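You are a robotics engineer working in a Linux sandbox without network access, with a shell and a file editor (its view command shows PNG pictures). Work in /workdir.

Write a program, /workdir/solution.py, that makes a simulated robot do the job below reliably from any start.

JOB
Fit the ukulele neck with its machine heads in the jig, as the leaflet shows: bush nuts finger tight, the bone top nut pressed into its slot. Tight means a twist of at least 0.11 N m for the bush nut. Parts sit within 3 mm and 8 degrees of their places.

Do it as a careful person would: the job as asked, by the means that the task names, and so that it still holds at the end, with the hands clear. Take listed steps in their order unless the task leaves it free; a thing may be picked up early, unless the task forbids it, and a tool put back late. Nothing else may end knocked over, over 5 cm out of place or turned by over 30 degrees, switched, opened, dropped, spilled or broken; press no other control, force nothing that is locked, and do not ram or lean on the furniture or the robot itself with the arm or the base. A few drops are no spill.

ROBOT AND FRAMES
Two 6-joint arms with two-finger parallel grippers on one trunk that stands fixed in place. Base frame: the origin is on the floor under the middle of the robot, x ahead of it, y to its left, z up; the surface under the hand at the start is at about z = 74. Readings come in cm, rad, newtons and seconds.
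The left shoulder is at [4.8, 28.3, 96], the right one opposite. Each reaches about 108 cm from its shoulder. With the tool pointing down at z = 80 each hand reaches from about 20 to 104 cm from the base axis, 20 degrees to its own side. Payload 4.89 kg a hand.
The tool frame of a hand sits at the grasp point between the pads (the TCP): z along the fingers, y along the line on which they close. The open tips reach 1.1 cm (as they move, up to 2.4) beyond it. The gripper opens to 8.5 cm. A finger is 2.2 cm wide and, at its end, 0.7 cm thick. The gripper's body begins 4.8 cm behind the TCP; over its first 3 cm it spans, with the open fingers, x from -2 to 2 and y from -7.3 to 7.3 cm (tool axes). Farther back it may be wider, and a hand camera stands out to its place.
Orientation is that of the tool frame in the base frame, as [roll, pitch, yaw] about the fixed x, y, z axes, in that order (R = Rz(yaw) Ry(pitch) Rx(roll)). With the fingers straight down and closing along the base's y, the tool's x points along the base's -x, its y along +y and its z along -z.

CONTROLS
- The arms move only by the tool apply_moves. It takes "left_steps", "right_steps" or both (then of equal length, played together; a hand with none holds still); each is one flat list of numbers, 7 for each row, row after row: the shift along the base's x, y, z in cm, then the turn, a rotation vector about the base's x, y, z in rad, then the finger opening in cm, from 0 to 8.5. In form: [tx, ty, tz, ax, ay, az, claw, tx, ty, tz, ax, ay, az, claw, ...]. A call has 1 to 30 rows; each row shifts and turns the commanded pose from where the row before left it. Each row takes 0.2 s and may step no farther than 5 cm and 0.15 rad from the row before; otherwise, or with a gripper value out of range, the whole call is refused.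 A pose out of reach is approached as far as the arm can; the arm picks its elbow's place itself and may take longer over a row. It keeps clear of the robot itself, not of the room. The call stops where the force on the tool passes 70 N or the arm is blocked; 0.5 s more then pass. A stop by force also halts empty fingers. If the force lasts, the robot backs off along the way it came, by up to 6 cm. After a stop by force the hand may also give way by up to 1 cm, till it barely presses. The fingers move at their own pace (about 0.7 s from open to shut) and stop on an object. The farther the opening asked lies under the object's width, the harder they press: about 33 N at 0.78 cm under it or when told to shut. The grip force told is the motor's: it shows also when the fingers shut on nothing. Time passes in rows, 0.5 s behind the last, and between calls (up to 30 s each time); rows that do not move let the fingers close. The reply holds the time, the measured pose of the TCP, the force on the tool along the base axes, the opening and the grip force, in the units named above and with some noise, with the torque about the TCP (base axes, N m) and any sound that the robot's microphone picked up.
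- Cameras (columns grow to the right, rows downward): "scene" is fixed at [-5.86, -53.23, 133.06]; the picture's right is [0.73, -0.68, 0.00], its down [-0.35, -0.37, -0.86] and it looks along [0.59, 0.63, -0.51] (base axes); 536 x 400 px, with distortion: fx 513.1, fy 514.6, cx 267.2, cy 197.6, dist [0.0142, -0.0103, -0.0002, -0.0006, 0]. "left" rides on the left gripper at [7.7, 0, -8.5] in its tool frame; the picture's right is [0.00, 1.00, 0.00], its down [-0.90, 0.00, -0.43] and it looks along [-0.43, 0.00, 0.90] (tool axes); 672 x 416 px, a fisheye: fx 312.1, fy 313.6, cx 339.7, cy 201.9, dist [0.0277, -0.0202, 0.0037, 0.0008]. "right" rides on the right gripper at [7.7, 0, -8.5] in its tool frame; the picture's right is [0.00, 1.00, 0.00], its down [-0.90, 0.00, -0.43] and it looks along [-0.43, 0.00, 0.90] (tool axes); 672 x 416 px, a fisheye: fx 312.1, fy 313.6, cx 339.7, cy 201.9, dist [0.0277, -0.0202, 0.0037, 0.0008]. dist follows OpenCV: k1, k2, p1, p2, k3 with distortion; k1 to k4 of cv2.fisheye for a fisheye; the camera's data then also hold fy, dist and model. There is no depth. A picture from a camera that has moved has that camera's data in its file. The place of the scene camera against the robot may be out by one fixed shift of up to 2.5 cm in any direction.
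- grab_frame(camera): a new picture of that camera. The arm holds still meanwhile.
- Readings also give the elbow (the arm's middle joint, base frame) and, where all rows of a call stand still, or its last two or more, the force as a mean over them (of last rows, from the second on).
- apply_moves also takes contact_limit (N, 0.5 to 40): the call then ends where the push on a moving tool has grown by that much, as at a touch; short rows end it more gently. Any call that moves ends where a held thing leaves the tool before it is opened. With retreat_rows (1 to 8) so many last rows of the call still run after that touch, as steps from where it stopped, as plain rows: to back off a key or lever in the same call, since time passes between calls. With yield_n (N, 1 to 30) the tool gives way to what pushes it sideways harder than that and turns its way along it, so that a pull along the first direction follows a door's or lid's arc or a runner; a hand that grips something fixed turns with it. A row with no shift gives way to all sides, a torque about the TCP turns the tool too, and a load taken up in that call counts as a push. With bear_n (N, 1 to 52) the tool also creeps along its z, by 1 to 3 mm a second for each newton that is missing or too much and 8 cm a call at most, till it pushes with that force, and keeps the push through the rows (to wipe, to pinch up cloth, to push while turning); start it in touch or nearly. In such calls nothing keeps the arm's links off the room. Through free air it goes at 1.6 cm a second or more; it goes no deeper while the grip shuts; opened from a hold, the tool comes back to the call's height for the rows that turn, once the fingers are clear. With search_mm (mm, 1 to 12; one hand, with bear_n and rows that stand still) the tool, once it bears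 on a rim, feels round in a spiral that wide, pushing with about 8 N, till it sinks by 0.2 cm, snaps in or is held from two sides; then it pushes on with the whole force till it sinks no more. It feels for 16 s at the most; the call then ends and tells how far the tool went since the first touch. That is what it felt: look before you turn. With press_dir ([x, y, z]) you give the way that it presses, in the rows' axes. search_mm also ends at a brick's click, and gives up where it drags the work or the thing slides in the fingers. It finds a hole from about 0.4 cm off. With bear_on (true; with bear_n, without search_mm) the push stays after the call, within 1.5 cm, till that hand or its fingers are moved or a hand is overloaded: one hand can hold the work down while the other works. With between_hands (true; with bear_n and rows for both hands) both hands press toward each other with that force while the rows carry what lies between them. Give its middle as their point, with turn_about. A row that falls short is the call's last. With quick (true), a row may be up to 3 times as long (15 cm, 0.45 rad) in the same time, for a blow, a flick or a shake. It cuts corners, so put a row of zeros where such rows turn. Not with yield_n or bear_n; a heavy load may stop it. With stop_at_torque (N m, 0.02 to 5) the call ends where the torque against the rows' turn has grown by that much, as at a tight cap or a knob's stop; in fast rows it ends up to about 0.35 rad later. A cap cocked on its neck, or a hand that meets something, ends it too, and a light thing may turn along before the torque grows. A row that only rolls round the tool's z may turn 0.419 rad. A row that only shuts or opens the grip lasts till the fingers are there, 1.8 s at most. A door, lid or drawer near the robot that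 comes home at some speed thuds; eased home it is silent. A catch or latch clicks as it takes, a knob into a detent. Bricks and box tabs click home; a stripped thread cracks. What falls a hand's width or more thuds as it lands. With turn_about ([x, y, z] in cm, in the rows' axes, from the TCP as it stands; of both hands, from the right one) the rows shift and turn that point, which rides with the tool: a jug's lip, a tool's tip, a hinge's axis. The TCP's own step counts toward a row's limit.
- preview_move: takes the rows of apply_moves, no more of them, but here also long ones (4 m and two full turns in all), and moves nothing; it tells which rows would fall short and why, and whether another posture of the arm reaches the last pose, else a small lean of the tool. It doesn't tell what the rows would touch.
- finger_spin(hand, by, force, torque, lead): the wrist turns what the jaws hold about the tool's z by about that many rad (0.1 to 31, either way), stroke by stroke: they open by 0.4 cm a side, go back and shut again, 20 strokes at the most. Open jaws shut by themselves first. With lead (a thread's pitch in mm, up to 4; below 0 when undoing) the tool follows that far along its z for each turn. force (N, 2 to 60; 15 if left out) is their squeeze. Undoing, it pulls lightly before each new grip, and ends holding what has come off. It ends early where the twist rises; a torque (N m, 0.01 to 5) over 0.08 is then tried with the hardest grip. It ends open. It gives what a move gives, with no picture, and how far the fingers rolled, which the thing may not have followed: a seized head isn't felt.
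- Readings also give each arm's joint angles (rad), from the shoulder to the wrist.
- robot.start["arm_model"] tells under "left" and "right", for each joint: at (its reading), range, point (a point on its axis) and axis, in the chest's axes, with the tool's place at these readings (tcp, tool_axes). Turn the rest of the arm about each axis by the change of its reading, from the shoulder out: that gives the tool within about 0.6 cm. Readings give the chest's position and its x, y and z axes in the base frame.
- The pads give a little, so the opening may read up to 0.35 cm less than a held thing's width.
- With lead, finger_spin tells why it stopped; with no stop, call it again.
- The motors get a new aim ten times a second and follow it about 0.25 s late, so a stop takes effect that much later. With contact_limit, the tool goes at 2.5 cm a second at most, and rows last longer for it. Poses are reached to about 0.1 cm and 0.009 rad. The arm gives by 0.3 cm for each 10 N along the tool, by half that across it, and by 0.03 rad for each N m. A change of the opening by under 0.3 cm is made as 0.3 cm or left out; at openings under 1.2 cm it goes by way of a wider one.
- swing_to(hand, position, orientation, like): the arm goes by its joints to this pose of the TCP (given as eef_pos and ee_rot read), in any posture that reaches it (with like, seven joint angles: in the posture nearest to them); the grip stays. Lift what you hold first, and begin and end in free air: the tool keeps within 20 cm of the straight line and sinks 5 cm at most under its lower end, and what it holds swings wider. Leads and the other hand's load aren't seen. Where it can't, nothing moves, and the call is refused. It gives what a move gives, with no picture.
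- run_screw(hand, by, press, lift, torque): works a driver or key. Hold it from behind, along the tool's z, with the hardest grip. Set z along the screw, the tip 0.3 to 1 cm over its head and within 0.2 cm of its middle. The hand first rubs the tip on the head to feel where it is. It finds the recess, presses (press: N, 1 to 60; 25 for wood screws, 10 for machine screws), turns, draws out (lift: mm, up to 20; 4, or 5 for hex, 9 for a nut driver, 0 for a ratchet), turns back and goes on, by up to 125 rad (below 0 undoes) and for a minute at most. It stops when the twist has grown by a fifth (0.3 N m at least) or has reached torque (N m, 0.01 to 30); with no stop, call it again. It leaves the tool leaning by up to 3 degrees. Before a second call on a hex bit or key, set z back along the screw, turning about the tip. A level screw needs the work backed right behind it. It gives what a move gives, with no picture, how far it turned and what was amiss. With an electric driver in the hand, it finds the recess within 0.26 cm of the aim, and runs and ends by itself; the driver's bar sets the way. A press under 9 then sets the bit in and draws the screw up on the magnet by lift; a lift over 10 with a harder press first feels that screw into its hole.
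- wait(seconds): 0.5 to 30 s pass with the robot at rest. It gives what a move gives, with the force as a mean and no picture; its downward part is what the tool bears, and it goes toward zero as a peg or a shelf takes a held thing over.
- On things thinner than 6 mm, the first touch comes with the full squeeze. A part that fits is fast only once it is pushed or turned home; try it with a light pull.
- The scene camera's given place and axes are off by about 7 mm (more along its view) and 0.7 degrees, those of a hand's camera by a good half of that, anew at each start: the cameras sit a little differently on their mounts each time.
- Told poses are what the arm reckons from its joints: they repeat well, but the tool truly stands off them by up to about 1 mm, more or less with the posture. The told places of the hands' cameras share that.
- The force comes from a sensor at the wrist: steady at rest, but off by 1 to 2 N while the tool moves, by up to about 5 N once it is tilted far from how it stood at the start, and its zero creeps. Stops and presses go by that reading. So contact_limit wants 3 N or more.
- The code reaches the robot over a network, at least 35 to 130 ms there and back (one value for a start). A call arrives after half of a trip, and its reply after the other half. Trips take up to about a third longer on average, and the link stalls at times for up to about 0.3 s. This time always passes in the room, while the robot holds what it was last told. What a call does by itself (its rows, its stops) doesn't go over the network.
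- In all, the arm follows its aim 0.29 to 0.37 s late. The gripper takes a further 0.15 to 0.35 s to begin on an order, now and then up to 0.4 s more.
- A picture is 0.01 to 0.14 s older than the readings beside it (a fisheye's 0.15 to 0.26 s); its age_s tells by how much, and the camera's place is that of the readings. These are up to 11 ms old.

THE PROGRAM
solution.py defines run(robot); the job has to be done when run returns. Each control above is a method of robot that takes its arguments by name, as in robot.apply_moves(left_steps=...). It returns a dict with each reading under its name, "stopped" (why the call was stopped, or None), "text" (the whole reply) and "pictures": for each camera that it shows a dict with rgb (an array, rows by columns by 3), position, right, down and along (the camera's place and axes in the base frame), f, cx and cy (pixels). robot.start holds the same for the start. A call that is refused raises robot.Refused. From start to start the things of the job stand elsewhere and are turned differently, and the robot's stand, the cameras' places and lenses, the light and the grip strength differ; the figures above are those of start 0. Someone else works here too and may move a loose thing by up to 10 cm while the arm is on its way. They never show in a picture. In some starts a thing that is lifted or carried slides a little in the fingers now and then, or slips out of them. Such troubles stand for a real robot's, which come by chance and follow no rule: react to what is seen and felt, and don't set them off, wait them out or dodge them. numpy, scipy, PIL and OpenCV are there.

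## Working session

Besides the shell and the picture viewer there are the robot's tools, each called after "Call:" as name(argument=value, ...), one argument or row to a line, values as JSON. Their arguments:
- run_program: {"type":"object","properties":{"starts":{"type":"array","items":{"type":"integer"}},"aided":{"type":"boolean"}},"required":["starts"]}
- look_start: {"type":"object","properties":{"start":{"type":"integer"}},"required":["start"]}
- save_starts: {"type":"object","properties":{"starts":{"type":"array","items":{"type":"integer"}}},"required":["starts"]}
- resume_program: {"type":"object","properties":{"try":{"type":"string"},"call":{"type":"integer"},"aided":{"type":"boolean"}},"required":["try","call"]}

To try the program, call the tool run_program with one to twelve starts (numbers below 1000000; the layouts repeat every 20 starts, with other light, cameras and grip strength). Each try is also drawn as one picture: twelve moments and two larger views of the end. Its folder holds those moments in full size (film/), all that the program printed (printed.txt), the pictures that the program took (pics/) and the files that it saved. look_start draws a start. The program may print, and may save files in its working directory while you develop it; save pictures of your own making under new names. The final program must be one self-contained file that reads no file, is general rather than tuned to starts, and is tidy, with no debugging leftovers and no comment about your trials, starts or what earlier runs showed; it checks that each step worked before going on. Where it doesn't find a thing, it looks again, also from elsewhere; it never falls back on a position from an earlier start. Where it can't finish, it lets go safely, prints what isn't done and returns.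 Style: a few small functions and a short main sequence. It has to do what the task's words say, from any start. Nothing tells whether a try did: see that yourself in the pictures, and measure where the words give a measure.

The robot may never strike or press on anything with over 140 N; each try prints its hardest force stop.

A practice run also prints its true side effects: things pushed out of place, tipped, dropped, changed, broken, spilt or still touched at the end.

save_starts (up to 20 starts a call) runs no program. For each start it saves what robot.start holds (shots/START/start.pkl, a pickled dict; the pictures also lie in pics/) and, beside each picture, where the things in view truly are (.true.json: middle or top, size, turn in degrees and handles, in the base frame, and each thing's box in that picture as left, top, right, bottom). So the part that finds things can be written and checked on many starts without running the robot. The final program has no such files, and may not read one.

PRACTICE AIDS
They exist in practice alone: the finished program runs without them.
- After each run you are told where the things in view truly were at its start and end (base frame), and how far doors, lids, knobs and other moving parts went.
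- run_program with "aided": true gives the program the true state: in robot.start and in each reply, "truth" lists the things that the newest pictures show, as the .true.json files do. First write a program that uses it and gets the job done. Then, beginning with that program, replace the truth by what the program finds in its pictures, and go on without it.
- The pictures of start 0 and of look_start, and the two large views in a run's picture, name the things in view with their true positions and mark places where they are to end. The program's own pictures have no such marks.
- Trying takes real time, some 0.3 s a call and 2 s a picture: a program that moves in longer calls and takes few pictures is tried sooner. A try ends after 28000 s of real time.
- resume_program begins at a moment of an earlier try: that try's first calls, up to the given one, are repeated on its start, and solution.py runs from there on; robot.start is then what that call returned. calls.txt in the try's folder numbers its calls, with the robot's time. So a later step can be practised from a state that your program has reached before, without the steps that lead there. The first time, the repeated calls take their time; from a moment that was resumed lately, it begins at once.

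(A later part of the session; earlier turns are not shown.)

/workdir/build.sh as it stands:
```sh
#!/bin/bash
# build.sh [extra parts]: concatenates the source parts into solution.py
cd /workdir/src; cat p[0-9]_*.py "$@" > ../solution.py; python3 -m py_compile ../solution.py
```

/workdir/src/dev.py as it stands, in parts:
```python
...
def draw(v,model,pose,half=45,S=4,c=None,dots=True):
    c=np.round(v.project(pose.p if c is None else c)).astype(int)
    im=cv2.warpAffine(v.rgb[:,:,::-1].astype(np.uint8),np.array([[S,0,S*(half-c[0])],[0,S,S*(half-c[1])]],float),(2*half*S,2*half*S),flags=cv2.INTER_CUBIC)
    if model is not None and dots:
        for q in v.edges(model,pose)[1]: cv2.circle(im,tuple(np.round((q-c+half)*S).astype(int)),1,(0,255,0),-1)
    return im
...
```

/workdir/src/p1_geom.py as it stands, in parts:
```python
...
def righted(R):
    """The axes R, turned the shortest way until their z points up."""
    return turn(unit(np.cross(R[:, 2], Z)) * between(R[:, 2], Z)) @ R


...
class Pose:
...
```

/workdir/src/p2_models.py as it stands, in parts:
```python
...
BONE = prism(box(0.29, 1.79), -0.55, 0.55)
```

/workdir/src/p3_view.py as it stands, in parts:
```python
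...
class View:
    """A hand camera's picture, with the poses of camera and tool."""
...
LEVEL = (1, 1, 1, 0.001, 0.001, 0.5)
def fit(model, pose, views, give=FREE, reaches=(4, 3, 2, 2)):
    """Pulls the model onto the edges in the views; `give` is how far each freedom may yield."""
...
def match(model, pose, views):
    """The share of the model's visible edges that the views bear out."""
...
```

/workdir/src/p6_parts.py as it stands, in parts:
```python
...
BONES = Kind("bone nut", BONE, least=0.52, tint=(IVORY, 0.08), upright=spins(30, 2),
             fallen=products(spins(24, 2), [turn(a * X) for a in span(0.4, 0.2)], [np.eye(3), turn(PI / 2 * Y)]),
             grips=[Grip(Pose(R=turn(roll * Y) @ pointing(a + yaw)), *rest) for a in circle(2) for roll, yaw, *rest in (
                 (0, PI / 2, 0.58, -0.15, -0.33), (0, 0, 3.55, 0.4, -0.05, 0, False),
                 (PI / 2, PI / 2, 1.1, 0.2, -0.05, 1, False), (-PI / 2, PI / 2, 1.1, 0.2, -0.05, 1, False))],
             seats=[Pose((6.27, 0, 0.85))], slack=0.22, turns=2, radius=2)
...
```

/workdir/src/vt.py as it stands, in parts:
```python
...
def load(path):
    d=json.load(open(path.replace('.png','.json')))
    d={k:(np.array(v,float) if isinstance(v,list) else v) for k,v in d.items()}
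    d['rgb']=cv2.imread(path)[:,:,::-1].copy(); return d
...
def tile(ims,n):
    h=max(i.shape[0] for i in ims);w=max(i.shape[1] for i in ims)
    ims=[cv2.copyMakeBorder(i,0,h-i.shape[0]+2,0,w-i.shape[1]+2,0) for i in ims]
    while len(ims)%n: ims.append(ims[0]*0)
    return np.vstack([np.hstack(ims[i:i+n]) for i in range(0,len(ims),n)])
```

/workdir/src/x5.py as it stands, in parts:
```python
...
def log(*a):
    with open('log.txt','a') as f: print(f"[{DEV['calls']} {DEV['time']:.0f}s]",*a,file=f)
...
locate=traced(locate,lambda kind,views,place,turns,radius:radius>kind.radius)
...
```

Call:
run_program(
  starts=[20,25],
  aided=true,
)

```text
start 20: the program ran to its end; ended at 2239 s after 837 calls; force stops 0; side effects: none; picture: runs/027_start20/film.png
truly, at the start (base frame, cm): ukulele neck middle [41.0, -5.2, 76.7], turned -90.0 degrees; machine head middle [60.1, 23.1, 76.3], turned 54.0 degrees; bush washer middle [53.3, -7.5, 75.7], turned -90.0 degrees; machine head middle [52.2, 16.7, 76.3], turned -58.0 degrees; bush washer middle [53.3, -11.7, 75.7], turned -90.0 degrees; machine head middle [50.1, 26.0, 76.3], turned 55.0 degrees; bush washer middle [53.3, -15.9, 75.7], turned -90.0 degrees; machine head middle [49.7, 0.7, 76.3], turned -60.0 degrees; bush washer middle [53.3, -20.1, 75.7], turned -90.0 degrees; bush nut middle [34.4, -1.8, 74.4], turned -151.0 degrees; bush nut middle [35.4, 2.8, 74.4], turned -4.0 degrees; bush nut middle [48.7, 11.0, 74.4], turned -80.0 degrees; bush nut middle [52.0, -4.2, 74.9], turned -76.0 degrees; bone top nut middle [57.0, -30.0, 74.5], turned -153.0 degrees; address label middle [58.8, 34.0, 81.5], turned -90.0 degrees; back plate middle [62.0, -48.0, 74.8], turned -90.0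 degrees
truly, at the end (base frame, cm): ukulele neck middle [64.0, -5.2, 77.5], turned -90.0 degrees; machine head middle [67.5, 12.0, 77.5], turned -91.0 degrees; bush washer middle [61.9, 7.0, 77.8], turned -119.0 degrees; machine head middle [60.5, 12.4, 77.5], turned 88.0 degrees; bush washer middle [66.1, 12.2, 77.8], turned -120.0 degrees; machine head middle [67.5, 6.8, 77.5], turned -92.0 degrees; bush washer middle [66.1, 7.0, 77.8], turned -119.0 degrees; machine head middle [60.5, 7.2, 77.5], turned 88.0 degrees; bush washer middle [61.9, 12.2, 77.8], turned -118.0 degrees; bush nut middle [61.9, 7.0, 78.3], turned 163.0 degrees; bush nut middle [61.9, 12.2, 78.3], turned 103.0 degrees; bush nut middle [66.1, 7.0, 78.3], turned 163.0 degrees; bush nut middle [66.1, 12.2, 78.3], turned 162.0 degrees; bone top nut middle [64.0, 3.3, 78.6], turned 90.0 degrees; new board middle [52.5, -50.0, 75.2], turned -90.0 degrees; blue mailer right inner wall middle [48.2, 43.9, 74.1], turned to -0.0 degrees (shut 90.0, open 0.0)
truly, parts that move: blue mailer right outer wall turns from 90 (shut) to 0 (open) degrees: -0 at the start, -0 to -0 on the way, -0 at the end; blue mailer right wall top turns from 90 (shut) to 0 (open) degrees: -0 at the start, -0 to -0 on the way, -0 at the end; blue mailer right inner wall turns from 90 (shut) to 0 (open) degrees: -0 at the start, -0 to -0 on the way, -0 at the end
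Done: machine heads into the jig
Done: neck onto the posts
Done: washers onto the posts
Trying again: the fingers met something
Done: bush nuts onto the posts
Done: bush nuts tight
Done: bone nut into its slot

start 25: the program ran to its end; ended at 2937 s after 1307 calls; force stops 0; side effects: none; picture: runs/027_start25/film.png
truly, at the start (base frame, cm): ukulele neck middle [45.8, 0.5, 76.7], turned -90.0 degrees; machine head middle [49.3, 29.5, 76.3], turned -15.0 degrees; bush washer middle [58.1, -2.0, 75.7], turned -91.0 degrees; machine head middle [55.5, 21.6, 76.3], turned -94.0 degrees; bush washer middle [58.0, -6.2, 75.7], turned -91.0 degrees; machine head middle [55.1, 13.0, 76.3], turned -89.0 degrees; bush washer middle [58.0, -10.4, 75.7], turned -91.0 degrees; machine head middle [57.7, 5.5, 76.3], turned -73.0 degrees; bush washer middle [57.9, -14.6, 75.7], turned -91.0 degrees; bush nut middle [52.0, 4.2, 74.4], turned -36.0 degrees; bush nut middle [61.2, 15.5, 74.4], turned -149.0 degrees; bush nut middle [61.8, 0.3, 74.4], turned 82.0 degrees; bush nut middle [39.3, 8.1, 74.4], turned 141.0 degrees; bone top nut middle [62.9, -12.5, 74.5], turned 175.0 degrees; address label middle [63.8, 39.0, 81.5], turned -90.0 degrees; label feeder middle [68.1, 39.0, 77.7], turned -90.0 degrees
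truly, at the end (base frame, cm): ukulele neck middle [69.0, -0.2, 77.5], turned -90.0 degrees; machine head middle [65.5, 17.5, 77.5], turned 88.0 degrees; bush washer middle [71.1, 17.2, 77.8], turned -111.0 degrees; machine head middle [72.5, 11.8, 77.5], turned -92.0 degrees; bush washer middle [71.1, 12.0, 77.8], turned -121.0 degrees; machine head middle [72.5, 17.0, 77.5], turned -92.0 degrees; bush washer middle [66.9, 12.0, 77.8], turned -122.0 degrees; machine head middle [65.5, 12.3, 77.5], turned 88.0 degrees; bush washer middle [66.9, 17.2, 77.8], turned -123.0 degrees; bush nut middle [66.9, 12.0, 78.3], turned -79.0 degrees; bush nut middle [71.1, 17.2, 78.3], turned 157.0 degrees; bush nut middle [66.9, 17.2, 78.3], turned -138.0 degrees; bush nut middle [71.1, 12.0, 78.3], turned 101.0 degrees; bone top nut middle [69.0, 8.3, 78.6], turned 90.0 degrees; blue mailer right front ear middle [45.3, 56.3, 74.1], turned to -0.0 degrees (shut 90.0, open 0.0); blue mailer right inner wall middle [53.2, 48.9, 74.1], turned to -0.0 degrees (shut 90.0, open 0.0)
truly, parts that move: blue mailer right front ear turns from 90 (shut) to 0 (open) degrees: -0 at the start, -0 to -0 on the way, -0 at the end; blue mailer right inner wall turns from 90 (shut) to 0 (open) degrees: -0 at the start, -0 to -0 on the way, -0 at the end; blue mailer right wall top turns from 90 (shut) to 0 (open) degrees: -0 at the start, -0 to -0 on the way, -0 at the end
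Trying again: the fingers met something
Done: machine heads into the jig
Done: neck onto the posts
Done: washers onto the posts
Done: bush nuts onto the posts
Trying again: the neck isn't seen in its place
Done: bush nuts tight
Trying again: the fingers met something
Trying again: the fingers met something
Trying again: the neck isn't seen in its place
Trying again: the neck isn't seen in its place
Trying again: the neck isn't seen in its place
Trying again: the neck isn't seen in its place
Trying again: the neck isn't seen in its place
Trying again: the neck isn't seen in its place
Trying again: the neck isn't seen in its place
Not done: bone nut into its slot
```

```bash
cd /workdir
cut -c1-210 runs/027_start20/log.txt | grep -v "seated.*False" | head -150
```

```text
[13 15s]    search camera_mount [#3] [0.88,<[-0.13 -0.1  -0.29] y0.4 t0.2>]
[27 32s]    search camera_mount [#17] [0.87,<[ 0.3   0.04 -0.2 ] y-0.1 t0.1>]
[27 32s]    search survey [#23,#9,#25,#21] [0.85,<[64.06  9.68 75.12] y-89.9 t0.0>]
[27 32s] survey  -> None
[33 48s]    search inspect [#29,#31,#33] [0.19,<[63.88  9.96 78.11] y-90.0 t0.0>]
[33 48s]    search inspect [#29,#31,#33] [0.81,<[63.97  9.59 75.26] y-89.9 t0.0>]
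[33 48s] INSPECT <[63.97  9.59 75.26] y-89.9 t0.0> None truth neck [41.0, -5.2, 76.7]y-90t0 real 79
[39 76s] locate machine head [#35,#37,#39] array([50.88, 16.07, 73.95]) [168] 1.80 -> [0.69,<[50.85 16.05 74.06] y31.3 t0.0>]
[39 76s] choose_grasp -> [<[50.85 16.05 77.79] y31.3 t180.0>,<[0.   0.   3.73] y-0.0 t180.0>,grip0.95,True]
[42 87s] feel left array([-0.06, -0.03, -3.63]) 0.50 -> 0.04
[44 91s] feel left array([ 0. ,  0. , -2.5]) 0.25 -> 0.01
[45 93s] take  left <[50.85 16.05 77.79] y31.3 t180.0> 0.95 1.05 -> None
[48 100s]    search check_hold [#48] [0.64,<[0.01 0.   3.76] y-0.6 t180.0>]
[48 100s]    search check_hold [#48] [0.41,<[-0.67  0.    4.86] y-1.2 t177.9>]
[48 100s] check_hold -> True
[51 105s] feel left array([-0. , -0. , -1.5]) 0.25 -> -0.04
[61 119s] feel left array([-0.  , -0.  , -1.22]) 0.10 -> 0.12
[61 119s] insert -> True
[71 137s]    search inspect [#67,#69,#71] [0.23,<[64.    9.62 78.3 ] y-90.3 t0.0>]
[71 137s]    search inspect [#67,#69,#71] [0.74,<[63.99  9.6  75.28] y-89.9 t0.0>]
[71 137s] INSPECT <[63.99  9.6  75.28] y-89.9 t0.0> None truth neck [41.0, -5.2, 76.7]y-90t0 real 194
[71 137s]    seated machine head 0.61[ 0.03 -0.    0.03] True
[77 148s] locate machine head [#73,#75,#77] array([48.42,  0.16, 74.07]) [168] 1.80 -> [0.69,<[48.37  0.16 74.06] y29.7 t0.0>]
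[77 148s] choose_grasp -> [<[48.37  0.16 77.78] y29.7 t180.0>,<[ 0.   -0.    3.73] y-0.0 t180.0>,grip0.95,True]
[79 158s] feel left array([-0.06,  0.02, -3.73]) 0.50 -> -0.03
[81 162s] feel left array([-0. ,  0. , -2.5]) 0.25 -> -0.02
[82 164s] take  left <[48.37  0.16 77.78] y29.7 t180.0> 0.95 1.05 -> None
[85 171s]    search check_hold [#85] [0.51,<[0.04 0.   3.65] y-0.0 t180.0>]
[85 171s]    search check_hold [#85] [0.33,<[-0.81  0.    4.77] y-0.8 t173.6>]
[85 171s] check_hold -> True
[88 176s] feel left array([-0. , -0. , -1.5]) 0.25 -> 0.06
[90 180s] feel left array([-0.  , -0.  , -1.19]) 0.10 -> 0.13
[90 180s] insert -> True
[100 198s]    search inspect [#96,#98,#100] [0.24,<[64.02  9.59 78.25] y-90.1 t0.0>]
[100 198s]    search inspect [#96,#98,#100] [0.66,<[63.99  9.61 75.23] y-89.9 t0.1>]
[100 198s] INSPECT <[63.99  9.61 75.23] y-89.9 t0.1> None truth neck [41.0, -5.2, 76.7]y-90t0 real 261
[100 198s]    seated machine head 0.60[ 0.04 -0.03  0.04] True
[100 198s]    seated machine head 0.65[-0.01 -0.06  0.05] True
[106 209s] locate machine head [#102,#104,#106] array([51.17, 25.08, 73.96]) [168] 1.80 -> [0.69,<[51.1  25.05 74.09] y145.1 t0.0>]
[106 209s] choose_grasp -> [<[51.1  25.05 77.82] y85.1 t180.0>,<[0.   0.   3.73] y-60.0 t180.0>,grip0.95,True]
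[108 218s] feel left array([-0.12,  0.  , -3.64]) 0.50 -> -0.03
[110 222s] feel left array([-0. , -0. , -2.5]) 0.25 -> 0.00
[111 224s] take  left <[51.1  25.05 77.82] y85.1 t180.0> 0.95 1.05 -> None
[114 232s]    search check_hold [#114] [0.51,<[0.06 0.   3.69] y-59.0 t180.0>]
[114 232s]    search check_hold [#114] [0.37,<[-0.17 -0.    4.75] y-62.1 t169.8>]
[114 232s] check_hold -> True
[117 238s] feel left array([-0. , -0. , -1.5]) 0.25 -> 0.03
[120 242s] feel left array([-0.  , -0.  , -1.25]) 0.10 -> 0.82
[125 249s] feel left array([-0.  , -0.  , -1.22]) 0.10 -> 0.83
[130 256s] feel left array([-0.  , -0.  , -1.23]) 0.10 -> 0.87
[135 262s] feel left array([-0.  , -0.  , -1.24]) 0.10 -> 0.82
[138 268s] feel left array([-0.  , -0.  , -1.31]) 0.10 -> 0.36
[138 268s] insert -> True
[148 284s]    search inspect [#144,#146,#148] [0.25,<[64.03  9.64 78.22] y-90.3 t0.1>]
[148 284s]    search inspect [#144,#146,#148] [0.62,<[63.98  9.6  75.24] y-89.9 t0.1>]
[148 284s] INSPECT <[63.98  9.6  75.24] y-89.9 t0.1> None truth neck [41.0, -5.2, 76.7]y-90t0 real 367
[148 284s]    seated machine head 0.62[ 0.04 -0.02  0.01] True
[148 284s]    seated machine head 0.65[-0.01 -0.04  0.03] True
[148 284s]    seated machine head 0.63[-0.03  0.02  0.01] True
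[154 295s] locate machine head [#150,#152,#154] array([61.17, 22.1 , 73.99]) [168] 1.80 -> [0.66,<[61.17 22.04 74.08] y144.4 t0.0>]
[154 295s] choose_grasp -> [<[61.19 22.24 77.81] y84.4 t180.0>,<[-0.2   0.    3.73] y-60.0 t180.0>,grip0.95,True]
[156 304s] feel left array([-0.  ,  0.11, -3.7 ]) 0.50 -> -0.00
[158 308s] feel left array([-0. ,  0. , -2.5]) 0.25 -> -0.02
[159 310s] take  left <[61.19 22.24 77.81] y84.4 t180.0> 0.95 1.05 -> None
[162 318s]    search check_hold [#162] [0.49,<[-0.2  -0.    3.71] y-59.5 t180.0>]
[162 318s]    search check_hold [#162] [0.44,<[-1.03  0.    4.88] y-59.8 t176.4>]
[162 318s] check_hold -> True
[166 325s] feel left array([-0. , -0. , -1.5]) 0.25 -> -0.01
[169 330s] feel left array([-0.  , -0.  , -1.26]) 0.10 -> 0.22
[169 330s] insert -> True
[179 347s]    search inspect [#175,#177,#179] [0.25,<[64.02  9.58 78.23] y-90.2 t0.1>]
[179 347s]    search inspect [#175,#177,#179] [0.55,<[63.98  9.58 75.26] y-89.9 t0.1>]
[179 347s] INSPECT <[63.98  9.58 75.26] y-89.9 t0.1> None truth neck [41.0, -5.2, 76.7]y-90t0 real 438
[179 347s]    seated machine head 0.63[ 0.04 -0.01  0.04] True
[179 347s]    seated machine head 0.65[-0.02 -0.05  0.04] True
[179 347s]    seated machine head 0.62[-0.02  0.03 -0.  ] True
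[179 347s]    seated machine head 0.61[ 0.02 -0.04  0.  ] True
[185 357s]    search inspect [#181,#183,#185] [0.24,<[64.04  9.57 78.15] y-89.3 t0.1>]
[185 357s]    search inspect [#181,#183,#185] [0.54,<[64.    9.59 75.27] y-89.8 t0.1>]
[185 357s] INSPECT <[64.    9.59 75.27] y-89.8 t0.1> None truth neck [41.0, -5.2, 76.7]y-90t0 real 453
[185 357s]    search locate_neck [#21,#7,#19,#5,#17] [0.75,<[41.04  9.64 76.87] y-89.9 t0.4>]
[191 371s]    search inspect [#187,#189,#191] [0.26,<[64.02  9.6  78.21] y-90.2 t0.1>]
[191 371s]    search inspect [#187,#189,#191] [0.54,<[63.99  9.6  75.27] y-89.7 t0.1>]
[191 371s] INSPECT <[63.99  9.6  75.27] y-89.7 t0.1> None truth neck [41.0, -5.2, 76.7]y-90t0 real 472
[191 371s]    seated machine head 0.61[ 0.03 -0.02  0.  ] True
[191 371s]    seated machine head 0.66[-0.01 -0.06  0.02] True
[191 371s]    seated machine head 0.63[-0.04  0.02 -0.02] True
[191 371s]    seated machine head 0.62[ 0.02 -0.07 -0.  ] True
[196 378s]    search fit_neck [#194,#196] [0.56,<[64.    9.63 75.3 ] y-89.8 t0.1>]
[204 397s]    search locate_neck [#200,#202,#204] [0.73,<[40.98  9.61 76.97] y-89.9 t0.1>]
[206 406s] feel right array([-0.  ,  0.03, -2.58]) 0.50 -> -0.02
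[208 410s] feel right array([ 0. ,  0. , -2.5]) 0.25 -> 0.01
[209 412s] take  right <[40.99 -4.89 78.87] y-89.9 t179.9> 3.95 0.60 -> None
[209 412s] take_neck -> None
[216 427s]    search locate_neck [#214,#216] [0.66,<[63.93  9.66 81.64] y-89.4 t0.2>]
[221 436s] feel right array([-0. , -0. , -2.4]) 0.20 -> 0.06
[223 441s] feel right array([-0. , -0. , -1.5]) 0.10 -> 0.29
[223 441s] lower_neck -> True
[235 466s]    search inspect [#231,#233,#235] [0.59,<[64.01  9.63 77.72] y-89.9 t0.1>]
[235 466s] INSPECT <[63.99  9.6  75.27] y-89.7 t0.1> <[-0.03  0.01  2.45] y-0.1 t0.0> truth neck [64.0, -5.1, 77.5]y-90t0 real 601
[241 476s]    search inspect [#237,#239,#241] [0.58,<[63.99  9.63 77.71] y-89.9 t0.1>]
[241 476s] INSPECT <[63.99  9.6  75.27] y-89.7 t0.1> <[-0.03 -0.    2.44] y-0.1 t0.0> truth neck [64.0, -5.1, 77.5]y-90t0 real 616
[247 488s] locate washer [#243,#245,#247] array([ 53.35, -20.06,  75.66]) [81] 1.80 -> [0.80,<[ 53.28 -20.1   75.68] y1.3 t0.0>]
[247 488s] choose_grasp -> [<[ 53.28 -20.1   77.89] y-178.7 t180.0>,<[ 0.  -0.   2.2] y-180.0 t180.0>,grip1.8,True]
[249 494s] feel left array([-0.04, -0.06, -3.58]) 0.50 -> 0.04
[251 498s] feel left array([-0. , -0. , -2.5]) 0.25 -> -0.06
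[252 500s] take  left <[ 53.28 -20.1   77.89] y-178.7 t180.0> 1.80 0.22 -> None
[255 504s]    search check_hold [#255] [0.39,<[-0.06 -0.    2.15] y-180.0 t180.0>]
[255 504s]    search check_hold [#255] [0.39,<[-0.55  0.    2.68] y180.0 t151.5>]
[255 504s] check_hold -> True
[258 509s] feel left array([-0. , -0. , -1.5]) 0.25 -> 0.05
[260 513s] feel left array([-0.  , -0.  , -1.28]) 0.10 -> 0.29
[260 513s] insert -> True
[269 531s]    search inspect [#265,#267,#269] [0.58,<[63.97  9.61 77.71] y-89.9 t0.1>]
[269 531s] INSPECT <[63.99  9.6  75.27] y-89.7 t0.1> <[-0.02 -0.02  2.43] y-0.1 t0.0> truth neck [64.0, -5.1, 77.5]y-90t0 real 691
[269 531s]    seated washer 0.63[-0.02  0.02 -0.04] True
[275 542s] locate washer [#271,#273,#275] array([53.36, -7.45, 75.64]) [81] 1.80 -> [0.81,<[53.27 -7.51 75.67] y-0.4 t0.0>]
[275 542s] choose_grasp -> [<[53.27 -7.51 77.87] y179.6 t180.0>,<[-0.   0.   2.2] y-180.0 t180.0>,grip1.8,True]
[277 550s] feel left array([-0.08, -0.11, -3.67]) 0.50 -> -0.02
[279 554s] feel left array([-0. ,  0. , -2.5]) 0.25 -> 0.04
[280 556s] take  left <[53.27 -7.51 77.87] y179.6 t180.0> 1.80 0.22 -> None
[283 560s]    search check_hold [#283] [0.40,<[-0.03  0.    2.22] y180.0 t180.0>]
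[283 560s]    search check_hold [#283] [0.35,<[-0.51 -0.    2.76] y-180.0 t151.3>]
[283 560s] check_hold -> True
[286 564s] feel left array([-0. , -0. , -1.5]) 0.25 -> 0.11
[289 570s] feel left array([-0.  , -0.  , -1.26]) 0.10 -> 0.22
[289 570s] insert -> True
[298 588s]    search inspect [#294,#296,#298] [0.58,<[63.99  9.62 77.72] y-89.9 t0.0>]
[298 588s] INSPECT <[63.99  9.6  75.27] y-89.7 t0.1> <[-0.03 -0.01  2.44] y-0.2 t0.0> truth neck [64.0, -5.1, 77.5]y-90t0 real 766
[298 588s]    seated washer 0.63[-0.02  0.02 -0.04] True
[298 588s]    seated washer 0.68[ 0.02 -0.01 -0.07] True
[304 599s] locate washer [#300,#302,#304] array([ 53.37, -15.86,  75.59]) [81] 1.80 -> [0.79,<[ 53.29 -15.89  75.72] y2.8 t0.0>]
[304 599s] choose_grasp -> [<[ 53.29 -15.89  77.92] y-177.2 t180.0>,<[ 0.  -0.   2.2] y180.0 t180.0>,grip1.8,True]
[306 605s] feel left array([-0.12, -0.04, -3.57]) 0.50 -> 0.00
[308 609s] feel left array([-0. , -0. , -2.5]) 0.25 -> -0.03
[309 611s] take  left <[ 53.29 -15.89  77.92] y-177.2 t180.0> 1.80 0.22 -> None
[312 615s]    search check_hold [#312] [0.36,<[0.06 0.   2.18] y180.0 t180.0>]
[312 615s]    search check_hold [#312] [0.36,<[-0.88  0.    3.39] y-180.0 t156.5>]
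[312 615s] check_hold -> True
[316 620s] feel left array([-0. , -0. , -1.5]) 0.25 -> 0.06
[321 627s] feel left array([-0.  , -0.  , -1.26]) 0.10 -> 0.77
[325 633s] feel left array([-0.  , -0.  , -1.29]) 0.10 -> 0.76
[331 642s] feel left array([-0.  , -0.  , -1.23]) 0.10 -> 0.27
[331 642s] insert -> True
[340 660s]    search inspect [#336,#338,#340] [0.58,<[63.98  9.51 77.74] y-89.9 t0.0>]
[340 660s] INSPECT <[63.99  9.6  75.27] y-89.7 t0.1> <[ 0.08 -0.02  2.46] y-0.2 t0.0> truth neck [64.0, -5.3, 77.5]y-90t0 real 878
[340 660s]    seated washer 0.60[ 0.01 -0.01 -0.04] True
[340 660s]    seated washer 0.67[-0.01  0.01 -0.07] True
[340 660s]    seated washer 0.66[-0.04 -0.02 -0.04] True
[346 671s] locate washer [#342,#344,#346] array([ 53.37, -11.66,  75.61]) [81] 1.80 -> [0.79,<[ 53.29 -11.7   75.67] y-3.4 t0.0>]
```

```bash
cd /workdir; cut -c1-260 runs/027_start20/log.txt | grep -v "seated.*False\|search inspect\|seated washer" | sed -n '/^.37[0-9] /,$p' | cut -c1-230 | awk 'NR<75 || /INSPECT|END|bone|!!/' | head -130
```

```text
[371 712s] feel left array([-0.  , -0.  , -1.19]) 0.10 -> 0.30
[371 712s] insert -> True
[380 729s] INSPECT <[63.99  9.6  75.27] y-89.7 t0.1> <[ 0.09 -0.03  2.44] y-0.1 t0.0> truth neck [64.0, -5.3, 77.5]y-90t0 real 988
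[386 739s] INSPECT <[63.99  9.6  75.27] y-89.7 t0.1> <[ 0.08 -0.03  2.44] y-0.1 t0.0> truth neck [64.0, -5.3, 77.5]y-90t0 real 1001
[392 756s] locate bush nut [#388,#390,#392] array([35.41,  2.83, 74.46]) [225] 1.80 -> [0.79,<[35.38  2.81 74.52] y26.0 t0.0>]
[392 756s] choose_grasp -> [<[35.2   2.72 76.64] y26.0 t180.0>,<[0.2  0.   2.13] y-0.0 t180.0>,grip1.65,True]
[394 767s] feel left array([ 0.08, -0.12, -4.8 ]) 0.50 -> 0.03
[396 771s] feel left array([-0. , -0. , -2.5]) 0.25 -> -0.05
[397 773s] take  left <[35.2   2.72 76.64] y26.0 t180.0> 1.65 0.45 -> None
[400 779s]    search check_hold [#400] [0.37,<[ 0.22 -0.    2.08] y-0.0 t180.0>]
[400 779s]    search check_hold [#400] [0.29,<[1.43 0.   3.45] y0.0 t157.5>]
[400 779s] check_hold -> True
[403 783s] feel left array([-0. , -0. , -1.5]) 0.25 -> 0.01
[405 787s] feel left array([-0.  , -0.  , -1.25]) 0.10 -> 0.75
[405 787s] insert -> True
[413 803s] INSPECT <[63.99  9.6  75.27] y-89.7 t0.1> <[0.07 0.   2.45] y-0.1 t0.0> truth neck [64.0, -5.3, 77.5]y-90t0 real 1085
[413 803s]    seated bush nut 0.74[-0.05  0.01  0.56] True
[419 815s] locate bush nut [#415,#417,#419] array([34.43, -1.76, 74.44]) [225] 1.80 -> [0.80,<[34.36 -1.8  74.55] y-1.6 t0.0>]
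[419 815s] choose_grasp -> [<[34.36 -1.8  76.67] y178.4 t180.0>,<[0.   0.   2.13] y-180.0 t180.0>,grip1.65,True]
[421 824s] feel left array([-0.05,  0.04, -4.79]) 0.50 -> 0.03
[423 828s] feel left array([-0. ,  0. , -2.5]) 0.25 -> -0.09
[424 830s] take  left <[34.36 -1.8  76.67] y178.4 t180.0> 1.65 0.45 -> None
[427 835s]    search check_hold [#427] [0.42,<[ 0.06 -0.    2.04] y180.0 t180.0>]
[427 835s]    search check_hold [#427] [0.42,<[-0.14 -0.    2.33] y180.0 t179.1>]
[427 835s] check_hold -> True
[430 839s] feel left array([-0. , -0. , -1.5]) 0.25 -> 0.08
[432 842s] feel left array([-0.  , -0.  , -1.17]) 0.10 -> 0.80
[432 842s] insert -> True
[441 860s] INSPECT <[63.99  9.6  75.27] y-89.7 t0.1> <[0.08 0.03 2.44] y-0.2 t0.0> truth neck [64.0, -5.3, 77.5]y-90t0 real 1160
[441 860s]    seated bush nut 0.72[-0.04 -0.01  0.58] True
[441 860s]    seated bush nut 0.76[-0.06  0.    0.57] True
[447 872s] locate bush nut [#443,#445,#447] array([48.77, 11.02, 74.47]) [225] 1.80 -> [0.81,<[48.72 11.   74.52] y10.5 t0.0>]
[447 872s] choose_grasp -> [<[48.72 11.   76.65] y-109.5 t180.0>,<[-0.   -0.    2.13] y-120.0 t180.0>,grip1.65,True]
[449 877s] feel left array([-0.03, -0.03, -4.84]) 0.50 -> 0.06
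[451 881s] feel left array([-0. ,  0. , -2.5]) 0.25 -> 0.03
[452 883s] take  left <[48.72 11.   76.65] y-109.5 t180.0> 1.65 0.45 -> None
[455 888s]    search check_hold [#455] [0.44,<[ 0.03 -0.    2.11] y-120.0 t180.0>]
[455 888s]    search check_hold [#455] [0.44,<[-0.7   0.    3.33] y-119.9 t175.6>]
[455 888s] check_hold -> True
[458 893s] feel left array([-0. , -0. , -1.5]) 0.25 -> 0.07
[460 896s] feel left array([-0.  , -0.  , -1.22]) 0.10 -> 0.77
[460 896s] insert -> True
[468 912s] INSPECT <[63.99  9.6  75.27] y-89.7 t0.1> <[0.08 0.05 2.46] y-0.2 t0.0> truth neck [64.0, -5.3, 77.5]y-90t0 real 1232
[468 912s]    seated bush nut 0.73[-0.05 -0.01  0.57] True
[468 912s]    seated bush nut 0.76[-0.06  0.    0.57] True
[468 912s]    seated bush nut 0.78[-0.06 -0.    0.56] True
[474 923s] locate bush nut [#470,#472,#474] array([52.05, -4.22, 74.79]) [225] 1.80 -> [0.28,<[53.71 -5.29 75.68] y178.6 t81.6>]
[480 964s] locate bush nut [#476,#478,#480] array([35.41,  2.83, 74.46]) [225] 1.80 -> [0.26,<[33.71  3.79 74.3 ] y59.6 t61.8>]
[486 975s] locate bush nut [#482,#484,#486] array([34.43, -1.76, 74.44]) [225] 1.80 -> [0.28,<[33.06 -2.65 75.08] y70.8 t64.5>]
[492 986s] locate bush nut [#488,#490,#492] array([48.77, 11.02, 74.47]) [225] 1.80 -> [0.10,<[47.24 10.52 73.82] y26.5 t70.2>]
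[498 998s] locate bush nut [#494,#496,#498] array([52.05, -4.22, 74.79]) [225] 1.80 -> [0.27,<[53.58 -5.28 75.78] y4.9 t81.4>]
[504 1009s] locate bush nut [#500,#502,#504] array([59.72, -5.67, 74.46]) [225] 1.80 -> [0.40,<[59.79 -5.92 74.42] y79.9 t81.9>]
[504 1009s] choose_grasp -> [<[58.74 -4.92 76.66] y179.8 t156.1>,<[-0.8   0.    2.54] y-88.9 t88.1>,grip1.65,False]
[506 1019s] feel left array([-0.09,  0.05, -5.06]) 0.50 -> 0.01
[508 1022s] feel left array([ 0.25, -0.98, -2.29]) 0.25 -> 1.65
[509 1023s] take  left <[58.74 -4.92 76.66] y179.8 t156.1> 1.65 0.15 RAISED Setback('the fingers met something')
[538 1062s] survey  -> None
[544 1077s] INSPECT <[63.99  9.6  75.27] y-89.7 t0.1> <[0.07 0.03 2.45] y-0.2 t0.0> truth neck [64.0, -5.3, 77.5]y-90t0 real 1485
[544 1077s]    seated bush nut 0.73[-0.05 -0.01  0.56] True
[544 1077s]    seated bush nut 0.75[-0.06 -0.01  0.56] True
[544 1077s]    seated bush nut 0.77[-0.07 -0.01  0.56] True
[550 1092s] locate bush nut [#546,#548,#550] array([45.08, -3.15, 74.43]) [225] 1.80 -> [0.78,<[45.04 -3.21 74.49] y37.7 t0.0>]
[550 1092s] choose_grasp -> [<[45.04 -3.21 76.62] y-82.3 t180.0>,<[0.   0.   2.13] y-120.0 t180.0>,grip1.65,True]
[552 1098s] feel left array([-0.02, -0.02, -4.84]) 0.50 -> 0.08
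[555 1103s] feel left array([ 0. ,  0. , -2.5]) 0.25 -> 0.02
[556 1105s] take  left <[45.04 -3.21 76.62] y-82.3 t180.0> 1.65 0.45 -> None
[559 1111s]    search check_hold [#559] [0.43,<[ 0.04 -0.    2.12] y-120.0 t180.0>]
[559 1111s]    search check_hold [#559] [0.42,<[-0.49 -0.    2.99] y-120.0 t177.9>]
[559 1111s] check_hold -> True
[562 1116s] feel left array([-0. , -0. , -1.5]) 0.25 -> -0.01
[570 1126s] feel left array([-0.  , -0.  , -1.19]) 0.10 -> 0.70
[570 1126s] insert -> True
[578 1142s] INSPECT <[63.99  9.6  75.27] y-89.7 t0.1> <[0.09 0.06 2.45] y-0.3 t0.0> truth neck [64.1, -5.3, 77.5]y-90t0 real 1573
[578 1142s]    seated bush nut 0.76[-0.04 -0.03  0.56] True
[584 1152s] INSPECT <[63.99  9.6  75.27] y-89.7 t0.1> <[0.07 0.05 2.47] y-0.2 t0.0> truth neck [64.1, -5.3, 77.5]y-90t0 real 1586
[602 1250s] INSPECT <[63.99  9.6  75.27] y-89.7 t0.1> <[ 0.04 -0.    2.45] y-0.1 t0.0> truth neck [64.0, -5.2, 77.5]y-90t0 real 1758
[616 1342s] INSPECT <[63.99  9.6  75.27] y-89.7 t0.1> <[-0.   -0.01  2.44] y-0.1 t0.0> truth neck [64.0, -5.2, 77.5]y-90t0 real 1958
[622 1369s]    !! finger_spin the twist at the wrist rose to the torque asked for []
[631 1384s] INSPECT <[63.99  9.6  75.27] y-89.7 t0.1> <[0.01 0.02 2.42] y-0.1 t0.0> truth neck [64.1, -5.2, 77.5]y-90t0 real 2029
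[646 1476s] INSPECT <[63.99  9.6  75.27] y-89.7 t0.1> <[-0.01 -0.    2.43] y0.1 t0.0> truth neck [64.1, -5.2, 77.5]y-90t0 real 2187
[660 1566s] INSPECT <[63.99  9.6  75.27] y-89.7 t0.1> <[0.01 0.02 2.43] y-0.1 t0.0> truth neck [64.1, -5.2, 77.5]y-90t0 real 2343
[665 1593s]    !! finger_spin the twist at the wrist rose to the torque asked for []
[674 1608s] INSPECT <[63.99  9.6  75.27] y-89.7 t0.1> <[0.02 0.01 2.43] y-0.1 t0.0> truth neck [64.0, -5.2, 77.5]y-90t0 real 2401
[688 1698s] INSPECT <[63.99  9.6  75.27] y-89.7 t0.1> <[-0.01 -0.    2.42] y-0.1 t0.0> truth neck [64.0, -5.2, 77.5]y-90t0 real 2552
[706 1795s] INSPECT <[63.99  9.6  75.27] y-89.7 t0.1> <[ 0.02 -0.    2.44] y-0.1 t0.0> truth neck [64.0, -5.2, 77.5]y-90t0 real 2712
[711 1821s]    !! finger_spin the twist at the wrist rose to the torque asked for []
[720 1837s] INSPECT <[63.99  9.6  75.27] y-89.7 t0.1> <[-0.01  0.03  2.44] y-0.2 t0.0> truth neck [64.0, -5.2, 77.5]y-90t0 real 2775
[733 1926s] INSPECT <[63.99  9.6  75.27] y-89.7 t0.1> <[-0.   -0.    2.42] y-0.1 t0.0> truth neck [64.0, -5.2, 77.5]y-90t0 real 2945
[749 2019s] INSPECT <[63.99  9.6  75.27] y-89.7 t0.1> <[0.01 0.01 2.44] y-0.1 t0.0> truth neck [64.0, -5.2, 77.5]y-90t0 real 3151
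[754 2046s]    !! finger_spin the twist at the wrist rose to the torque asked for []
[763 2061s] INSPECT <[63.99  9.6  75.27] y-89.7 t0.1> <[-0.01  0.    2.42] y-0.1 t0.0> truth neck [64.0, -5.2, 77.5]y-90t0 real 3236
[769 2072s] INSPECT <[63.99  9.6  75.27] y-89.7 t0.1> <[-0.02  0.01  2.45] y-0.2 t0.0> truth neck [64.0, -5.2, 77.5]y-90t0 real 3255
[777 2107s] locate bone nut [#773,#775,#777] array([ 57.04, -29.91,  74.53]) [270] 2.60 -> [0.70,<[ 57.   -29.95  74.57] y27.0 t0.0>]
[789 2140s] set_down  right bone nut -> None
[797 2160s] INSPECT <[63.99  9.6  75.27] y-89.7 t0.1> <[-0.    0.01  2.46] y-0.1 t0.0> truth neck [64.0, -5.2, 77.5]y-90t0 real 3391
[803 2171s] locate bone nut [#799,#801,#803] array([52.07,  9.97, 74.4 ]) [270] 2.60 -> [0.73,<[52.07  9.91 74.59] y138.5 t0.0>]
[825 2213s]    !! apply_moves None ['heard: snap']
[834 2230s] INSPECT <[63.99  9.6  75.27] y-89.7 t0.1> <[0.03 0.01 2.42] y-0.1 t0.0> truth neck [64.0, -5.2, 77.5]y-90t0 real 3522
[834 2230s]    seated bone nut 0.64[-0.02  0.    0.02] True
[837 2239s] END real 3532
```

```bash
cd /workdir/runs; for d in 025_start2? 026_start3?; do echo $d $(stat -c %y $d/pics/000_left.png $d/survey.pkl $d/film.png | cut -c12-19); done; grep -c . 027_start25/log.txt; grep -v "seated.*False\|seated washer\|seated machine\|feel\|check_hold \[" 027_start25/log.txt | grep "RAISED\|!!\|END\|set_down\|bone\|False\|lower_neck" | cut -c1-220 | head -40; grep "search inspect" 027_start25/log.txt | sed 's/.*\] \[\(0...\),.*/\1/' | tr '\n' ' '
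```

```text
025_start20 00:00:00 14:05:56 00:00:00
025_start21 00:00:00 14:06:29 00:00:00
025_start22 00:00:00 14:05:55 00:00:00
025_start23 00:00:00 14:06:35 00:00:00
025_start24 00:00:00 14:06:02 00:00:00
025_start25 00:00:00 14:05:20 00:00:00
025_start26 00:00:00 14:05:59 00:00:00
025_start27 00:00:00 14:05:21 00:00:00
025_start28 00:00:00 14:05:19 00:00:00
025_start29 00:00:00 14:05:20 00:00:00
026_start30 00:00:00 14:13:33 00:00:00
026_start31 00:00:00 14:14:22 00:00:00
026_start32 00:00:00 14:13:32 00:00:00
026_start33 00:00:00 14:14:24 00:00:00
026_start34 00:00:00 14:13:37 00:00:00
026_start35 00:00:00 14:12:23 00:00:00
026_start36 00:00:00 14:12:30 00:00:00
026_start37 00:00:00 14:13:34 00:00:00
026_start38 00:00:00 14:12:19 00:00:00
026_start39 00:00:00 14:12:19 00:00:00
478
[43 90s] take  left <[53.74 13.09 77.85] y-14.0 t180.0> 0.95 1.05 RAISED Setback('the fingers met something')
[303 574s] lower_neck -> True
[616 1221s] spin left 31 0.17 -> False
[629 1308s] spin left 31 0.17 -> False
[643 1348s]    !! finger_spin the twist at the wrist rose to the torque asked for []
[657 1438s] spin left 31 0.17 -> False
[673 1528s] spin left 31 0.17 -> False
[695 1579s]    !! finger_spin the twist at the wrist rose to the torque asked for []
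[709 1669s] spin left 31 0.17 -> False
[726 1762s] spin left 31 0.17 -> False
[741 1804s]    !! finger_spin the twist at the wrist rose to the torque asked for []
[755 1892s] spin left 31 0.17 -> False
[768 1981s] spin left 31 0.17 -> False
[825 2094s]    !! finger_spin the twist at the wrist rose to the torque asked for []
[846 2147s] locate bone nut [#842,#844,#846] array([ 62.88, -12.49,  74.54]) [270] 2.60 -> [0.70,<[ 62.88 -12.55  74.6 ] y174.6 t0.0>]
[846 2147s] choose_grasp -> [<[ 62.28 -12.49  76.51] y174.6 t180.0>,<[-0.6   0.    1.91] y-0.0 t180.0>,grip3.55,False]
[851 2163s] take  left <[ 62.28 -12.49  76.51] y174.6 t180.0> 3.55 0.45 RAISED Setback('the fingers met something')
[892 2244s] locate bone nut [#888,#890,#892] array([ 62.89, -12.51,  74.52]) [270] 2.60 -> [0.69,<[ 62.91 -12.53  74.61] y-5.5 t0.0>]
[892 2244s] choose_grasp -> [<[ 62.31 -12.48  76.52] y-5.5 t180.0>,<[0.6  0.   1.91] y-0.0 t180.0>,grip3.55,False]
[899 2264s] take  left <[ 62.31 -12.48  76.52] y-5.5 t180.0> 3.55 0.45 RAISED Setback('the fingers met something')
[940 2341s] locate bone nut [#936,#938,#940] array([ 62.87, -12.46,  74.52]) [270] 2.60 -> [0.69,<[ 62.87 -12.54  74.62] y174.5 t0.0>]
[940 2341s] choose_grasp -> [<[ 62.08 -12.46  76.53] y-5.5 t180.0>,<[0.8  0.   1.91] y180.0 t180.0>,grip3.55,False]
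[955 2380s] set_down  left bone nut -> None
[968 2405s] locate bone nut [#964,#966,#968] array([56.53, 14.45, 74.4 ]) [270] 2.60 -> [0.71,<[56.41 14.54 74.65] y151.0 t12.4>]
[1044 2518s] insert -> False
[1051 2532s] set_down  left bone nut -> None
[1064 2557s] locate bone nut [#1060,#1062,#1064] array([56.55, 14.48, 74.4 ]) [270] 2.60 -> [0.74,<[56.66 14.62 74.61] y61.6 t0.0>]
[1084 2593s]    !! apply_moves None ['heard: snap']
[1307 2937s] END real 4492
0.18 0.74 0.18 0.75 0.18 0.70 0.18 0.62 0.20 0.54 0.22 0.49 0.20 0.48 0.20 0.49 0.54 0.53 0.53 0.52 0.53 0.51 0.52 0.50 0.49 0.48 0.47 0.45 0.47 0.45 0.48 0.47 0.47 0.46 0.46 0.47 0.45 0.46 0.45 0.21 0.45 0.46 0.46 0.47 0.46 0.46 0.47 0.43 0.22 0.43 0.22 0.42 0.22 0.42 0.22 0.43 0.21 0.42 0.22 0.41 0.23 
```

```bash
cd /workdir/runs; sed -n '8,14p' 027_start25/log.txt | cut -c1-200; sed -n '/^.955 /,/^.1084 /p' 027_start25/log.txt | grep -v "inspect\|seated" | cut -c1-200; grep -m1 -A2 "spin \[" 027_start25/log.txt | cut -c1-900
cd ../src; cat >> dev.py <<'E'
def runviews(d):
    d=glob.glob(f'/workdir/runs/{d}*')[0];out={}
    with open(d+'/views.pkl','rb') as f:
        while True:
            try: p=pickle.load(f)
            except EOFError: break
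            p['dir']=d;out[p['index']]=p
    return out
def getv(R,*idx):
    V=[]
    for i in idx:
        p=R[i];f=glob.glob(f"{p['dir']}/pics/{i:03d}_*.png")[0]
        v=View(dict(p,rgb=cv2.imread(f)[:,:,::-1].copy()),Pose(*p['cam']),Pose(*p['tool']),p['width'],p['balance']);v.truth=p['truth'];V.append(v)
    return V
def tr(v,name): return [(t['centre'],t['yaw'],t['tilt']) for t in v.truth if name in t['name'] and 'stand' not in t['name']]
E
cat > t13.py <<'E'
exec(open('dev.py').read())
R=runviews('027_start25');print(sorted(R)[12:30])
for i in (35,39,45,47,49): 
    if i in R: print(i,tr(getv(R,i)[0],'machine'))
V=getv(R,964,966,968);print(tr(V[0],'bone'));q,P=locate(BONES,V,np.array([56.53,14.45,74.4]),BONES.upright+BONES.fallen,2.6);print(q,P,P.R)
L=fit(BONE,Pose(P.p,righted(P.R)),V,LEVEL,(4,3,2,2));print(L,match(BONE,L,V))
cv2.imwrite('/workdir/v/a.png',tile([draw(v,BONE,p,45,4) for p in(P,L) for v in V],3))
E
python3 t13.py
```

```text
[33 49s]    seated machine head 0.21[-0.11 -0.12 -0.8 ] False
[33 49s]    seated machine head 0.20[-0.05  0.04 -0.59] False
[33 49s]    seated machine head 0.18[-0.02 -0.   -0.61] False
[33 49s]    seated machine head 0.17[-0.06  0.08 -0.7 ] False
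[39 78s] locate machine head [#35,#37,#39] array([53.76, 13.04, 74.11]) [168] 1.80 -> [0.69,<[53.74 13.09 74.12] y1.0 t0.0>]
[39 78s] choose_grasp -> [<[53.74 13.09 77.85] y-14.0 t180.0>,<[0.   0.   3.73] y-15.0 t180.0>,grip0.95,True]
[42 89s] feel left array([ 0.03,  0.22, -3.72]) 0.50 -> 3.73
[955 2380s] set_down  left bone nut -> None
[962 2395s] INSPECT <[69.01 14.59 75.31] y-90.0 t0.0> <[0.04 0.02 2.44] y-0.2 t0.0> truth neck [69.0, -0.2, 77.5]y-90t0 real 3752
[968 2405s] locate bone nut [#964,#966,#968] array([56.53, 14.45, 74.4 ]) [270] 2.60 -> [0.71,<[56.41 14.54 74.65] y151.0 t12.4>]
[968 2405s] choose_grasp -> [<[56.9  14.29 77.16] y61.1 t167.6>,<[ 0.   -0.    2.57] y-90.0 t180.0>,grip0.58,True]
[970 2412s] feel left array([-0.  , -0.03, -4.36]) 0.50 -> 0.06
[972 2416s] feel left array([-0.48,  0.25, -2.44]) 0.25 -> -0.00
[973 2418s] take  left <[56.9  14.29 77.16] y61.1 t167.6> 0.58 0.18 -> None
[976 2424s]    search check_hold [#976] [0.32,<[ 0.07 -0.    2.62] y-90.0 t180.0>]
[976 2424s]    search check_hold [#976] [0.37,<[-0.27 -0.    2.32] y-90.0 t174.2>]
[976 2424s] check_hold -> True
[979 2428s] feel left array([-0. , -0. , -1.5]) 0.25 -> 0.05
[988 2440s] feel left array([-0.  , -0.  , -1.26]) 0.10 -> 0.53
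[993 2447s] feel left array([-0.  , -0.  , -1.26]) 0.10 -> 0.54
[996 2452s] feel left array([-0.  , -0.  , -1.26]) 0.10 -> 0.55
[999 2456s] feel left array([-0.  , -0.  , -1.17]) 0.10 -> 0.52
[1002 2461s] feel left array([-0.  , -0.  , -1.19]) 0.10 -> 0.53
[1005 2466s] feel left array([-0.  , -0.  , -1.25]) 0.10 -> 0.54
[1016 2480s] feel left array([-0.  , -0.  , -1.24]) 0.10 -> 0.56
[1027 2494s] feel left array([-0.  , -0.  , -1.18]) 0.10 -> 0.60
[1031 2500s] feel left array([-0. , -0. , -1.3]) 0.10 -> 0.54
[1034 2505s] feel left array([-0.  , -0.  , -1.26]) 0.10 -> 0.43
[1043 2517s] feel left array([-0.  , -0.  , -1.31]) 0.10 -> 0.45
[1044 2518s] insert -> False
[1045 2520s] free_spot  left 0.00 -> <[56.5 14.5 74. ] y151.4 t180.0>
[1048 2527s] feel left array([-0., -0., -4.]) 0.20 -> 1.66
[1051 2532s] set_down  left bone nut -> None
[1058 2546s] INSPECT <[69.01 14.59 75.31] y-90.0 t0.0> <[0.04 0.03 2.43] y-0.2 t0.0> truth neck [69.0, -0.2, 77.5]y-90t0 real 3999
[1064 2557s] locate bone nut [#1060,#1062,#1064] array([56.55, 14.48, 74.4 ]) [270] 2.60 -> [0.74,<[56.66 14.62 74.61] y61.6 t0.0>]
[1064 2557s] choose_grasp -> [<[56.66 14.62 77.18] y151.6 t180.0>,<[0.   0.   2.57] y90.0 t180.0>,grip0.58,True]
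[1066 2565s] feel left array([-0.1 ,  0.04, -4.35]) 0.50 -> -0.03
[1068 2570s] feel left array([-0. , -0. , -2.5]) 0.25 -> 0.03
[1069 2571s] take  left <[56.66 14.62 77.18] y151.6 t180.0> 0.58 0.18 -> None
[1072 2575s]    search check_hold [#1072] [0.48,<[0.04 0.   2.57] y90.0 t180.0>]
[1072 2575s]    search check_hold [#1072] [0.52,<[-0.17  0.    3.5 ] y90.0 t159.0>]
[1072 2575s] check_hold -> True
[1075 2580s] feel left array([-0. , -0. , -1.5]) 0.25 -> 0.04
[1083 2591s] feel left array([-0. , -0. , -1.2]) 0.10 -> 0.30
[1083 2591s] insert -> True
[1084 2593s]    !! apply_moves None ['heard: snap']
[616 1221s]    spin ['time: 1221.2', 'left_eef_pos: [66.88, 17.21, 81.05]', 'left_ee_rot: [-3.126, -0.007, 0.368]', 'left_ft_force: [0.7, -1.1, -0.1]', 'left_mean force: [0.71, -1.11, -0.32]', 'left_torque: [0.14, 0.09, -0.01]', 'left_grip_width: 2.57', 'left_gripper_force: 0.0', 'fingers rolled: 17.977', 'strokes: 7']
[616 1221s] spin left 31 0.17 -> False
[624 1235s]    search inspect [#620,#622,#624] [0.47,<[69.05 14.54 77.74] y-90.3 t0.1>]
[29, 31, 33, 35, 37, 39, 47, 49, 51, 53, 55, 57, 61, 63, 65, 67, 69, 71]
35 [([49.3, 29.5, 76.3], -15.0, 0), ([55.5, 21.6, 76.3], -94.0, 0), ([55.1, 13.0, 76.3], -89.0, 0), ([57.7, 5.5, 76.3], -73.0, 0)]Traceback (most recent call last):
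  File "/workdir/src/t13.py", line 4, in <module>
    if i in R: print(i,tr(getv(R,i)[0],'machine'))
                          ~~~~^^^^^
  File "<string>", line 94, in getv
IndexError: list index out of range
```

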